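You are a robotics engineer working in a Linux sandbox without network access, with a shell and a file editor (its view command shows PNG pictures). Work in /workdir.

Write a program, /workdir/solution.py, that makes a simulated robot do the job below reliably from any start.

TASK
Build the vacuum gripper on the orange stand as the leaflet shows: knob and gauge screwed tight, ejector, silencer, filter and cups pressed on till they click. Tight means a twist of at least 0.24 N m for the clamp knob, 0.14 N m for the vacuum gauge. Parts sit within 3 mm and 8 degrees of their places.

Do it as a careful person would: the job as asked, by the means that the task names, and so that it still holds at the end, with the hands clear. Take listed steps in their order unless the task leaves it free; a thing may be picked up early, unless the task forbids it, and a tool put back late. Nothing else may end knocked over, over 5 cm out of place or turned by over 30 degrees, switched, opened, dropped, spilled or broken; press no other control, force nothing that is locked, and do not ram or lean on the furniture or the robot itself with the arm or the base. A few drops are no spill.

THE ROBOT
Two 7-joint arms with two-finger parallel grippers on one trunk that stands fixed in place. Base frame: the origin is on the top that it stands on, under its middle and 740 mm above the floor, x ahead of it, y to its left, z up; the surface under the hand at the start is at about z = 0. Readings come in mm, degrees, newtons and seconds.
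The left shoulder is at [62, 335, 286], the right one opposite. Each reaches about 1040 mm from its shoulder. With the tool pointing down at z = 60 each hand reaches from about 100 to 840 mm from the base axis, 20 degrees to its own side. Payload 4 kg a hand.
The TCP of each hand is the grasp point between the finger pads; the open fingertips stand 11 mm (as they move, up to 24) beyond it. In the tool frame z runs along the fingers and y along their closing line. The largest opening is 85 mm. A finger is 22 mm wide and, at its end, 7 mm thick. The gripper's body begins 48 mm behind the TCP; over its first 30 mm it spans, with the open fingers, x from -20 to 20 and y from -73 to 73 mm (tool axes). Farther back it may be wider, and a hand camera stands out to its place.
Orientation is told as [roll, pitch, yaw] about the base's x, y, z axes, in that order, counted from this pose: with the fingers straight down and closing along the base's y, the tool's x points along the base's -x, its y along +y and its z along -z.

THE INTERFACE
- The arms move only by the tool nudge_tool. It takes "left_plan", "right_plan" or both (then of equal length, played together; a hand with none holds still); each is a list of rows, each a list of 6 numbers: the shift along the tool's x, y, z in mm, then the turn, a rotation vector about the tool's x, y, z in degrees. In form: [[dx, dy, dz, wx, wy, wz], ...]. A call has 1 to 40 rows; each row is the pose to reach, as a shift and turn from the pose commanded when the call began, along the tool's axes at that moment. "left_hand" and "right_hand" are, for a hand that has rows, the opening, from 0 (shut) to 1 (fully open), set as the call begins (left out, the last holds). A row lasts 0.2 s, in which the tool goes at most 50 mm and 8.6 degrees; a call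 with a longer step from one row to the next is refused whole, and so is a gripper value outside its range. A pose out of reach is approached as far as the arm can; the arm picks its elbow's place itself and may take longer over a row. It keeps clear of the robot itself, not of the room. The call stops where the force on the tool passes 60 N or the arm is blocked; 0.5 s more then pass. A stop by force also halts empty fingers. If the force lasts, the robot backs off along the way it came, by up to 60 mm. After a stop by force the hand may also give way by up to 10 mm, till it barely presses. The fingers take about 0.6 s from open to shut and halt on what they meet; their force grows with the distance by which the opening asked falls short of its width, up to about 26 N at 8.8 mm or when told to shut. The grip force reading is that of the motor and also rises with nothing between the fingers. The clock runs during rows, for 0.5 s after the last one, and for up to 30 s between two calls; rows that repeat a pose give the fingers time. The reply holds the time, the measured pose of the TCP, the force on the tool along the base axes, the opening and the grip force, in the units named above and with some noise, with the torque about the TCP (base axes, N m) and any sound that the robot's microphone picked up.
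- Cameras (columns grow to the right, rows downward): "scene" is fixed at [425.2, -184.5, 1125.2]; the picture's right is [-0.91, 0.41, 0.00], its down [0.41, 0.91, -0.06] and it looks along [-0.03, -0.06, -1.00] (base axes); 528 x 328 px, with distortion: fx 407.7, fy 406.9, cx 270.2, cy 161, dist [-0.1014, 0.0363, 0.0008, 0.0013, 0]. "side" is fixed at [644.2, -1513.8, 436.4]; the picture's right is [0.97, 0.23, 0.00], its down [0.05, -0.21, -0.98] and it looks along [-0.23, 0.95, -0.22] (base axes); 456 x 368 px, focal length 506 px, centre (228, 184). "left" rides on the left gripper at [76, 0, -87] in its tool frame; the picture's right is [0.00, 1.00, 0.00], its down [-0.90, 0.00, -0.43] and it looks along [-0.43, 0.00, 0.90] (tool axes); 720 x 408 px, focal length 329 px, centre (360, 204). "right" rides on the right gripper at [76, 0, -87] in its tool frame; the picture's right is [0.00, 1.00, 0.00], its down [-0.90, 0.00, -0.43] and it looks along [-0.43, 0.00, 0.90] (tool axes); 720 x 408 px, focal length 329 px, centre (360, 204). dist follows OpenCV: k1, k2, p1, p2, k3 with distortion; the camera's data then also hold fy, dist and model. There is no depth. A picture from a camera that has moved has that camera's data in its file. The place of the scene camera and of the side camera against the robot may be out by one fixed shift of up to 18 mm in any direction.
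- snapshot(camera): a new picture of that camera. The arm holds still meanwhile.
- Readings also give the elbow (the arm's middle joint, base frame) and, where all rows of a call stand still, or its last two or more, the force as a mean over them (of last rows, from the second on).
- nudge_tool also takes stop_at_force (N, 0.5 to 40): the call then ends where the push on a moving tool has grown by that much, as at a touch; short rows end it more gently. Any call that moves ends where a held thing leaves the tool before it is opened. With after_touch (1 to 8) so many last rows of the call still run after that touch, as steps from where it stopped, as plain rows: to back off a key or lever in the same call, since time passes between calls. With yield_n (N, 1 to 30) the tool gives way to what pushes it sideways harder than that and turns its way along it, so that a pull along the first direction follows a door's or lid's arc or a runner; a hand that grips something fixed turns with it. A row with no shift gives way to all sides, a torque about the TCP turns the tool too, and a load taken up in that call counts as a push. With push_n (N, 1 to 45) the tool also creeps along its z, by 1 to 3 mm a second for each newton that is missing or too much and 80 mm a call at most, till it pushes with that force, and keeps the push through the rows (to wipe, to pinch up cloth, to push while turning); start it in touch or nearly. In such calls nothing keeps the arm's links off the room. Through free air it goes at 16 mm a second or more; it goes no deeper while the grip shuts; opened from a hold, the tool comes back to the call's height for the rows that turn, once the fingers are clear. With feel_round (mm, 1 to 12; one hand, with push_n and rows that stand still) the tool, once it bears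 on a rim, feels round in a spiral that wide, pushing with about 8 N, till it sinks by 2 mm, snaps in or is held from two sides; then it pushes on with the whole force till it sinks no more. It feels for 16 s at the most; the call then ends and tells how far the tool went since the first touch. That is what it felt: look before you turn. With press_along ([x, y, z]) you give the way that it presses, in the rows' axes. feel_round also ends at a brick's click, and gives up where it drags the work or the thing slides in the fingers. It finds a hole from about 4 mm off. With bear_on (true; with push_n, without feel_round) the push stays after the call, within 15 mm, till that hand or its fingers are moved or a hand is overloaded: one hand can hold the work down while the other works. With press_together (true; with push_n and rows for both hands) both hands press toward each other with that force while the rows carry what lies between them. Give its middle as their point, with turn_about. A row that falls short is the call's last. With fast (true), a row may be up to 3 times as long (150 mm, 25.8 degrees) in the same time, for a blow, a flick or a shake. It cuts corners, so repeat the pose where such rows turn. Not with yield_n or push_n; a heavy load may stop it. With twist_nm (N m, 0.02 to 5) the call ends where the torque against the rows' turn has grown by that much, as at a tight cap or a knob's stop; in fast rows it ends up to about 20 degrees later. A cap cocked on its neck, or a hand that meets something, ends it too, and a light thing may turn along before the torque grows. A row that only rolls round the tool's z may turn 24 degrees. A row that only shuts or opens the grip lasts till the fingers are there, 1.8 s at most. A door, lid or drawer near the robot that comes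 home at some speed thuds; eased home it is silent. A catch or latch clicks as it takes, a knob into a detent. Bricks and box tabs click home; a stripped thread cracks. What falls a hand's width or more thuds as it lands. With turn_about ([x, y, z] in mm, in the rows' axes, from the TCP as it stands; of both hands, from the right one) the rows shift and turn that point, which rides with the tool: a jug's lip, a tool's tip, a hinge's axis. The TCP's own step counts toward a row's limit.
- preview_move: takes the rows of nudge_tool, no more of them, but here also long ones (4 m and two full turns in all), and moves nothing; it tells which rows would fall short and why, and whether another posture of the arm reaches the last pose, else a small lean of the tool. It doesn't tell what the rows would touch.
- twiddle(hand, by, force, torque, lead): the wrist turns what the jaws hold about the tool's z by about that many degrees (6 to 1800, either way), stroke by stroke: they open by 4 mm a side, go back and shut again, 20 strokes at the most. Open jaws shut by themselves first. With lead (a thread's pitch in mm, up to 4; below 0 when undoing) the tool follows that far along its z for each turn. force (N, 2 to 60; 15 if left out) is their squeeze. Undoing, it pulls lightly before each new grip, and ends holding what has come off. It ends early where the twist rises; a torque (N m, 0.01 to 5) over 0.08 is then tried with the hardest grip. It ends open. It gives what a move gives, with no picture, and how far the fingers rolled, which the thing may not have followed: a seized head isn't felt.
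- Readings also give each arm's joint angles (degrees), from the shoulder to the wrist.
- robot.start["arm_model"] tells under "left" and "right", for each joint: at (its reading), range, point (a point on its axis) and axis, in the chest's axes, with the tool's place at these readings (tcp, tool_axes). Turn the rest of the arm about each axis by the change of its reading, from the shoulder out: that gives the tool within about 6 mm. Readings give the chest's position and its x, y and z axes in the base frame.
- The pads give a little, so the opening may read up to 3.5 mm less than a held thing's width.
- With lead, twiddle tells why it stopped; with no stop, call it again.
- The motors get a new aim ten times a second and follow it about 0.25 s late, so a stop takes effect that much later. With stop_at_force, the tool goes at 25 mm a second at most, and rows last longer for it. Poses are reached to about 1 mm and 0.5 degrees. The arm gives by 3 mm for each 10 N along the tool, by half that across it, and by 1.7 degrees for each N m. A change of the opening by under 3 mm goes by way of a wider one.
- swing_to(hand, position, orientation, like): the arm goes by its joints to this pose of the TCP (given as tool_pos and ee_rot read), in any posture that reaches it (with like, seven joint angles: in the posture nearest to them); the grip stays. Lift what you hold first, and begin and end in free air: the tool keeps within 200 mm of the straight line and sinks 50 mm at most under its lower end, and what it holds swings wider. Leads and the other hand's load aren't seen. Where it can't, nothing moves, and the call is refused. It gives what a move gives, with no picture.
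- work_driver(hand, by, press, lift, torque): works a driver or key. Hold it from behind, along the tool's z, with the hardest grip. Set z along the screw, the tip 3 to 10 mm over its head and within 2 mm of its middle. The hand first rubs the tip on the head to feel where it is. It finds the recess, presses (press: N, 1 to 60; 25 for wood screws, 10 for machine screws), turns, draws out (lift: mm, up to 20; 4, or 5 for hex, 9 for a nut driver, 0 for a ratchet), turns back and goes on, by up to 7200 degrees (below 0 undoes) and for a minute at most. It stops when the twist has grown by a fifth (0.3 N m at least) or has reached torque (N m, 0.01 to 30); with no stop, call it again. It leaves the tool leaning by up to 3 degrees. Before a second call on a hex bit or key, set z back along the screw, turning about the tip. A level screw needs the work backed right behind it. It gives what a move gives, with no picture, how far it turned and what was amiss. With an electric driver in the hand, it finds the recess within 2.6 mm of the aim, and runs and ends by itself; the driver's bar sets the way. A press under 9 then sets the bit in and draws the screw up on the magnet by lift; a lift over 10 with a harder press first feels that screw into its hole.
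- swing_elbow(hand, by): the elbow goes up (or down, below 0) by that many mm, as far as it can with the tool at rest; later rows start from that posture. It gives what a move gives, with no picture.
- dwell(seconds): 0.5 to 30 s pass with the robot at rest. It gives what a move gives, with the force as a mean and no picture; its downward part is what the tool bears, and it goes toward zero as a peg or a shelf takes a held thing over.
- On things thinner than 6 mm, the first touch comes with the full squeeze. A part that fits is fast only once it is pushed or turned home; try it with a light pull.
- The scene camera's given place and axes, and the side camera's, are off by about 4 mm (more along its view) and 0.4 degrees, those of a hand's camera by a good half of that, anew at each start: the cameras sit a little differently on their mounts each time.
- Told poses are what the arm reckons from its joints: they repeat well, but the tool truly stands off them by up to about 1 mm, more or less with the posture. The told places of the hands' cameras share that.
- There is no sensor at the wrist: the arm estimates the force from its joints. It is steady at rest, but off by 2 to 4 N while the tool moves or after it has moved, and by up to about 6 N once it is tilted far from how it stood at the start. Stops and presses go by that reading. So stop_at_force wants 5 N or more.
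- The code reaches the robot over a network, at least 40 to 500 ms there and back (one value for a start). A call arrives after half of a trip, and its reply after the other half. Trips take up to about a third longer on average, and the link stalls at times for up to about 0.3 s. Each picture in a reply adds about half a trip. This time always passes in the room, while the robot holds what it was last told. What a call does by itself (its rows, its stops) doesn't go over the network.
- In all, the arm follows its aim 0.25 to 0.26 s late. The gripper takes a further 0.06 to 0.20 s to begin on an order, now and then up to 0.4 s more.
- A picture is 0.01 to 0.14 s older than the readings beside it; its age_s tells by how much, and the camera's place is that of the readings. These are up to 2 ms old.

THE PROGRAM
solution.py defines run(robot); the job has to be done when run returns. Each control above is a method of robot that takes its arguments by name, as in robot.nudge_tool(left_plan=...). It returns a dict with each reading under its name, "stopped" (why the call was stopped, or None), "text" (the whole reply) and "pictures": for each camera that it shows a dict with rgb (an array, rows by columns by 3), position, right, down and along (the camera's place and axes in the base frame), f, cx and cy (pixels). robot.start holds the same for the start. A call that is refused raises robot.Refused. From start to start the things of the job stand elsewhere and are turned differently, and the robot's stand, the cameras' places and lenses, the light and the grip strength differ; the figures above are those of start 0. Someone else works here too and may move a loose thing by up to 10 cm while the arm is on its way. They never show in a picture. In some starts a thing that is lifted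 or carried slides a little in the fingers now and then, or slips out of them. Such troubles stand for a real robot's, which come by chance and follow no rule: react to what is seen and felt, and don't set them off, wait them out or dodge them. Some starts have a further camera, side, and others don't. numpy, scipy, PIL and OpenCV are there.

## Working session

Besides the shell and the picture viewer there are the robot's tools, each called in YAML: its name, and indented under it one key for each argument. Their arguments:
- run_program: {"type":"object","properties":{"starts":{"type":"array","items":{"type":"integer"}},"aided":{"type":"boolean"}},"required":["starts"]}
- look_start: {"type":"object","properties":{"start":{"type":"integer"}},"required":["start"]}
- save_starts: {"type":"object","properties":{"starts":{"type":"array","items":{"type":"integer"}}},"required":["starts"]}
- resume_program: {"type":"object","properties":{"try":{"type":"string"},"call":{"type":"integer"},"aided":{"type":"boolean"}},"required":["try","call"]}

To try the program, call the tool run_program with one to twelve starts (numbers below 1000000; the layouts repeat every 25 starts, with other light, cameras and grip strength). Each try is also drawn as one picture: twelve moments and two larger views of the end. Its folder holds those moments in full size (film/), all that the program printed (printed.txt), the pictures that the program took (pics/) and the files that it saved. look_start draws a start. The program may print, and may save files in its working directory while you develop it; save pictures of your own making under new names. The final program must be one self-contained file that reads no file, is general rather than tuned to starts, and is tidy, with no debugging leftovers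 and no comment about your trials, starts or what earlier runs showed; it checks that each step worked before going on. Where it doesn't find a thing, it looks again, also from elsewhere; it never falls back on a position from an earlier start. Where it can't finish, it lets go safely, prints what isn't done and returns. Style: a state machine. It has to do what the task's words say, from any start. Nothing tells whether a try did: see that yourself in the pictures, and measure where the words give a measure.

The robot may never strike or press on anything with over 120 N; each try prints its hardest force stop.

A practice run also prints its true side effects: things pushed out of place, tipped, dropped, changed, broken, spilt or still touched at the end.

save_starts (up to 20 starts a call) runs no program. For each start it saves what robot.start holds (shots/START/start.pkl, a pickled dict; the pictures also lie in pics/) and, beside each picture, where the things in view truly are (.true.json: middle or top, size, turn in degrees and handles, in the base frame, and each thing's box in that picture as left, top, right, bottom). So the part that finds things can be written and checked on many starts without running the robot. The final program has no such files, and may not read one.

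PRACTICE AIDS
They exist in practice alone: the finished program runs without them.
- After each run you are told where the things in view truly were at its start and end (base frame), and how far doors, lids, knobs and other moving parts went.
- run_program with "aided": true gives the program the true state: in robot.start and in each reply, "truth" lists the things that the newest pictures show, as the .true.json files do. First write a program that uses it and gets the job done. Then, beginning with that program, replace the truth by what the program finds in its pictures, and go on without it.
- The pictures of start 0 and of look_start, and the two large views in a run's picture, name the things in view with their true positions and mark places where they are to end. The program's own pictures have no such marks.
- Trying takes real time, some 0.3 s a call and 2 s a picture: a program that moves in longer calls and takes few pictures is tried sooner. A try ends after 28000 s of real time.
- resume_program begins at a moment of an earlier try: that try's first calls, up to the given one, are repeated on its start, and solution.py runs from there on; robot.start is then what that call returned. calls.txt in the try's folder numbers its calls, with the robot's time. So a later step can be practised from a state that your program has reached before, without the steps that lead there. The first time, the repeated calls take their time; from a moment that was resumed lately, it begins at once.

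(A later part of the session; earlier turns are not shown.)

```bash
cd /workdir && awk '/== align \(step 3/{f=1} /== choose \(step 9/{f=0} f' runs/015_start209/log.txt | awk '/== (align|insert|screw|press|verify)/{p=1} /== (choose|approach|grasp|carry)/{p=0} p' | sed -e 's/the force on the tool changed by as much as was asked/FORCE/; s/r=\[[^]]*\]//' | cut -c1-260 | head -80; cat runs/015_start209/calls.txt | head -5; ls runs/015_start209 | grep -v pkl
```

```text
== align (step 3, call 227, real 552)
 228 picture 44 left align
   hold [ 0.6  0.  -0.4  0.  -0.  -0. ] seat [ 351.7 -200.1   67.5] -90.0
== insert (step 3, call 228, real 553)
 229 t=513/1.4 nudge l  p=[ 351.9 -200.   113.3]  F=[-1.6  0.8 -1.4] w=30.8  
 230 t=515/3.0 nudge l {'stop_at_force': 8.0} p=[ 351.7 -200.7  103.1]  F=[-1.9  0.2 -0.5] w=30.8  stopped in row 7 (left hand): FORCE; the commanded pose now lies on the row's line, as far along as the tool got
== screw (step 3, call 230, real 557)
 231 t=516/1.1 nudge l {'left_hand': 0.51} p=[ 351.7 -199.3  103.2]  F=[-2.1  0.  -0.8] w=43.2  
 232 t=518/0.9 nudge l  p=[ 351.6 -200.5  103. ]  F=[-1.5  1.9 -1.5] w=43.2  
 233 t=584/60.9 twidd l {'by': 1800, 'force': 15, 'torque': 0.33, 'lead': 1.25} p=[ 351.8 -199.8  100.8]  F=[-1.6 -0.6  0. ] w=47.2  fingers rolled: 1030.0 | strokes: 6
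 234 t=644/56.7 twidd l {'by': 1800, 'force': 15, 'torque': 0.33, 'lead': 1.25} p=[ 352. -200.   98.]  F=[-2.   1.1 -1.7] w=47.2  fingers rolled: 730.0 | strokes: 5
 235 t=695/59.1 twidd l {'by': 1800, 'force': 15, 'torque': 0.33, 'lead': 1.25} p=[ 351.9 -200.    96.8]  F=[ 0.3  0.4 -1. ] w=47.2  fingers rolled: 399.0 | strokes: 5 | stopped: the twist at the wrist rose to the torque asked for
== verify (step 3, call 235, real 736)
 236 t=697/1.5 nudge l  p=[ 352.  -200.   117.5]  F=[ 0.9 -0.1 -1.9] w=47.2  
 237 t=698/0.7 nudge l  p=[ 352.  -200.1  137.9]  F=[-1.7  0.3 -0.7] w=47.2  
 238 t=699/0.7 nudge l {'left_hand': 0.66} p=[ 352.  -200.1  137.7]  F=[-1.7  1.  -0.4] w=56.0  
 239 picture 45 left verify
   PRINT clamp knob: -1.6 mm over its seat, 64% of its edges seen
== align (step 4, call 279, real 832)
 280 picture 52 left align
   hold [ 0.4  0.  -0.4 -0.   0.4 -0. ] seat [ 351.3 -258.7   64.1] -90.3
== insert (step 4, call 280, real 833)
 281 t=796/1.6 nudge l  p=[ 351.5 -258.3  111.9]  F=[-1.2 -0.2 -2. ] w=32.8  
 282 t=798/2.6 nudge l {'stop_at_force': 8.0} p=[ 351.7 -258.5  101.3]  F=[-1.9  3.3  5.9] w=32.4  
== screw (step 4, call 282, real 837)
 283 t=799/1.5 nudge l {'left_hand': 0.52} p=[ 351.7 -258.4  101.1]  F=[-0.5  0.3 -0.6] w=44.0  
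 284 t=800/0.7 nudge l  p=[ 351.7 -258.5  101.3]  F=[-0.5  0.7 -1.1] w=44.0  
 285 t=867/66.5 twidd l {'by': 1800, 'force': 15, 'torque': 0.2, 'lead': 1.25} p=[ 351.7 -258.6   99. ]  F=[-0.5  0.5 -1.6] w=48.0  fingers rolled: 1030.0 | strokes: 6
 286 t=890/19.7 twidd l {'by': 1800, 'force': 15, 'torque': 0.2, 'lead': 1.25} p=[ 351.8 -258.4   98.9]  F=[-1.6  1.8 -2.3] w=48.0  fingers rolled: 32.0 | strokes: 2 | stopped: the twist at the wrist rose to the torque asked for
== verify (step 4, call 286, real 926)
 287 t=891/0.7 nudge l  p=[ 352.1 -258.9  119.7]  F=[-3.7 -0.3 -2.6] w=48.0  
 288 t=892/0.7 nudge l  p=[ 351.5 -258.2  143.1]  F=[-0.5 -0.4 -2.2] w=48.0  
 289 t=893/0.6 nudge l {'left_hand': 0.66} p=[ 351.4 -258.2  143.1]  F=[-0.8  0.1 -2.2] w=56.0  
 290 picture 53 left verify
   PRINT vacuum gauge: 0.0 mm over its seat, 74% of its edges seen
== align (step 5, call 375, real 1055)
 376 picture 76 right align
   hold [ 0.2  0.   0.2 -0.   0.1  0. ] seat [ 353.  -154.1   64.4] -90.3
== insert (step 5, call 376, real 1056)
 377 t=1034/1.2 nudge r  p=[ 352.7 -154.3  107.5]  F=[0.4 1.  0.4] w=22.0  
 378 t=1036/2.2 nudge r {'stop_at_force': 8.0} p=[ 353.4 -154.5   94. ]  F=[ 0.3  2.2 -0.6] w=22.0  heard: snap | stopped in row 6 (right hand): FORCE; the commanded pose now lies on the row's line, as far along as the tool got
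== press (step 5, call 378, real 1059)
 379 t=1037/1.7 nudge r {'push_n': 16} p=[ 353.3 -154.4   93.8]  F=[-1.6 -1.7 16.5] w=22.0  
 380 t=1038/1.0 nudge r  p=[ 353.3 -154.4   93.8]  F=[ 0.5 -0.3  4.9] w=22.0  
 381 t=1039/1.6 nudge r {'push_n': 24} p=[ 353.3 -154.2   92. ]  F=[-2.7 -3.3 20.6] w=22.0  
 382 t=1040/1.3 nudge r  p=[ 353.3 -154.3   92. ]  F=[ 1.3 -1.9  4.1] w=22.0  
 383 t=1041/2.1 nudge r {'push_n': 32} p=[ 353.1 -153.9   88.3]  F=[-5.1 -2.7 23.3] w=22.0  
 384 t=1042/2.1 nudge r  p=[ 353.1 -154.    88.5]  F=[-0.6  0.9 -2.9] w=22.0  
 385 t=1043/1.5 nudge r {'right_hand': 0.39} p=[ 352.8 -154.2   89.4]  F=[-0.8  0.   0.7] w=32.8  
== verify (step 5, call 385, real 1071)
 386 t=1044/0.7 nudge r  p=[ 353.1 -153.7  109.6]  F=[-1.6  0.6 -0.5] w=32.8  
 387 t=1046/0.7 nudge r  p=[ 352.3 -154.3  145.2]  F=[0.3 1.2 0.7] w=32.8  
 388 t=1047/0.6 nudge r {'right_hand': 0.66} p=[ 352.3 -154.2  145.1]  F=[-0.1  1.5  0.4] w=56.0  
 389 picture 77 right verify
   PRINT ejector: -0.2 mm over its seat, 88% of its edges seen
== align (step 6, call 401, real 1095)
 402 picture 79 left align
   hold [ 0.6 -0.  -0.1 -0.  -0.1 -0. ] seat [ 352.2 -154.7   90.3] -90.4
== insert (step 6, call 402, real 1096)
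 403 t=1077/1.4 nudge l  p=[ 351.2 -154.7  131.8]  F=[-2.  -0.1 -1.8] w=15.6  
 404 t=1078/1.9 nudge l {'stop_at_force': 8.0} p=[ 352.  -154.5  119.2]  F=[-2.6  1.6  5.3] w=15.6  heard: snap
== press (step 6, call 404, real 1099)
 405 t=1079/2.0 nudge l {'push_n': 16} p=[ 352.  -154.6  119.1]  F=[-5.7  5.1 16.3] w=16.0  
 406 t=1080/1.1 nudge l  p=[ 352.  -154.6  119.1]  F=[-4.   2.5  8.5] w=16.0  
 407 t=1081/1.8 nudge l {'push_n': 24} p=[ 352.6 -154.5  115.8]  F=[-3.3  6.3 17.4] w=15.6  
 408 t=1082/1.4 nudge l  p=[ 352.7 -154.4  115.4]  F=[-0.9  2.2  5.8] w=15.6  
 409 t=1083/1.9 nudge l {'push_n': 32} p=[ 352.7 -154.4  114.4]  F=[-3.4  8.1 28.6] w=15.6  
 410 t=1084/1.6 nudge l  p=[ 352.8 -154.4  114.4]  F=[-0.7  3.1 11.5] w=15.6  
 411 t=1086/1.8 nudge l {'left_hand': 0.32} p=[ 352.7 -154.3  114.2]  F=[-0.8  1.3 -0.3] w=27.2  
== verify (step 6, call 411, real 1111)
 412 t=1087/0.9 nudge l  p=[ 351.8 -154.4  126.3]  F=[-1.6  0.4 -0.4] w=27.2  
 413 t=1088/0.6 nudge l  p=[ 351.7 -154.9  154. ]  F=[-1.1  0.  -1.5] w=27.2  
 414 t=1089/0.7 nudge l {'left_hand': 0.66} p=[ 351.8 -154.8  153.8]  F=[-0.6  0.6 -1.2] w=56.4  
 415 picture 80 left verify
   PRINT silencer: 1.0 mm over its seat, 81% of its edges seen
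== align (step 7, call 445, real 1165)
 446 picture 85 right align
   hold [ 0.4  0.   0.4 -0.  -0.1  0. ] seat [ 353.3 -111.3   64.2] -90.2
== insert (step 7, call 446, real 1166)
 447 t=1147/1.4 nudge r  p=[ 352.9 -111.4  110.6]  F=[ 1.5  0.  -0.3] w=20.4  
1 0.8 s nudge_tool
2 2.6 s nudge_tool
3 3.4 s nudge_tool
4 4.8 s nudge_tool
5 5.8 s swing_to
calls.txt
film
film.png
log.txt
pics
printed.txt
solution.py
```

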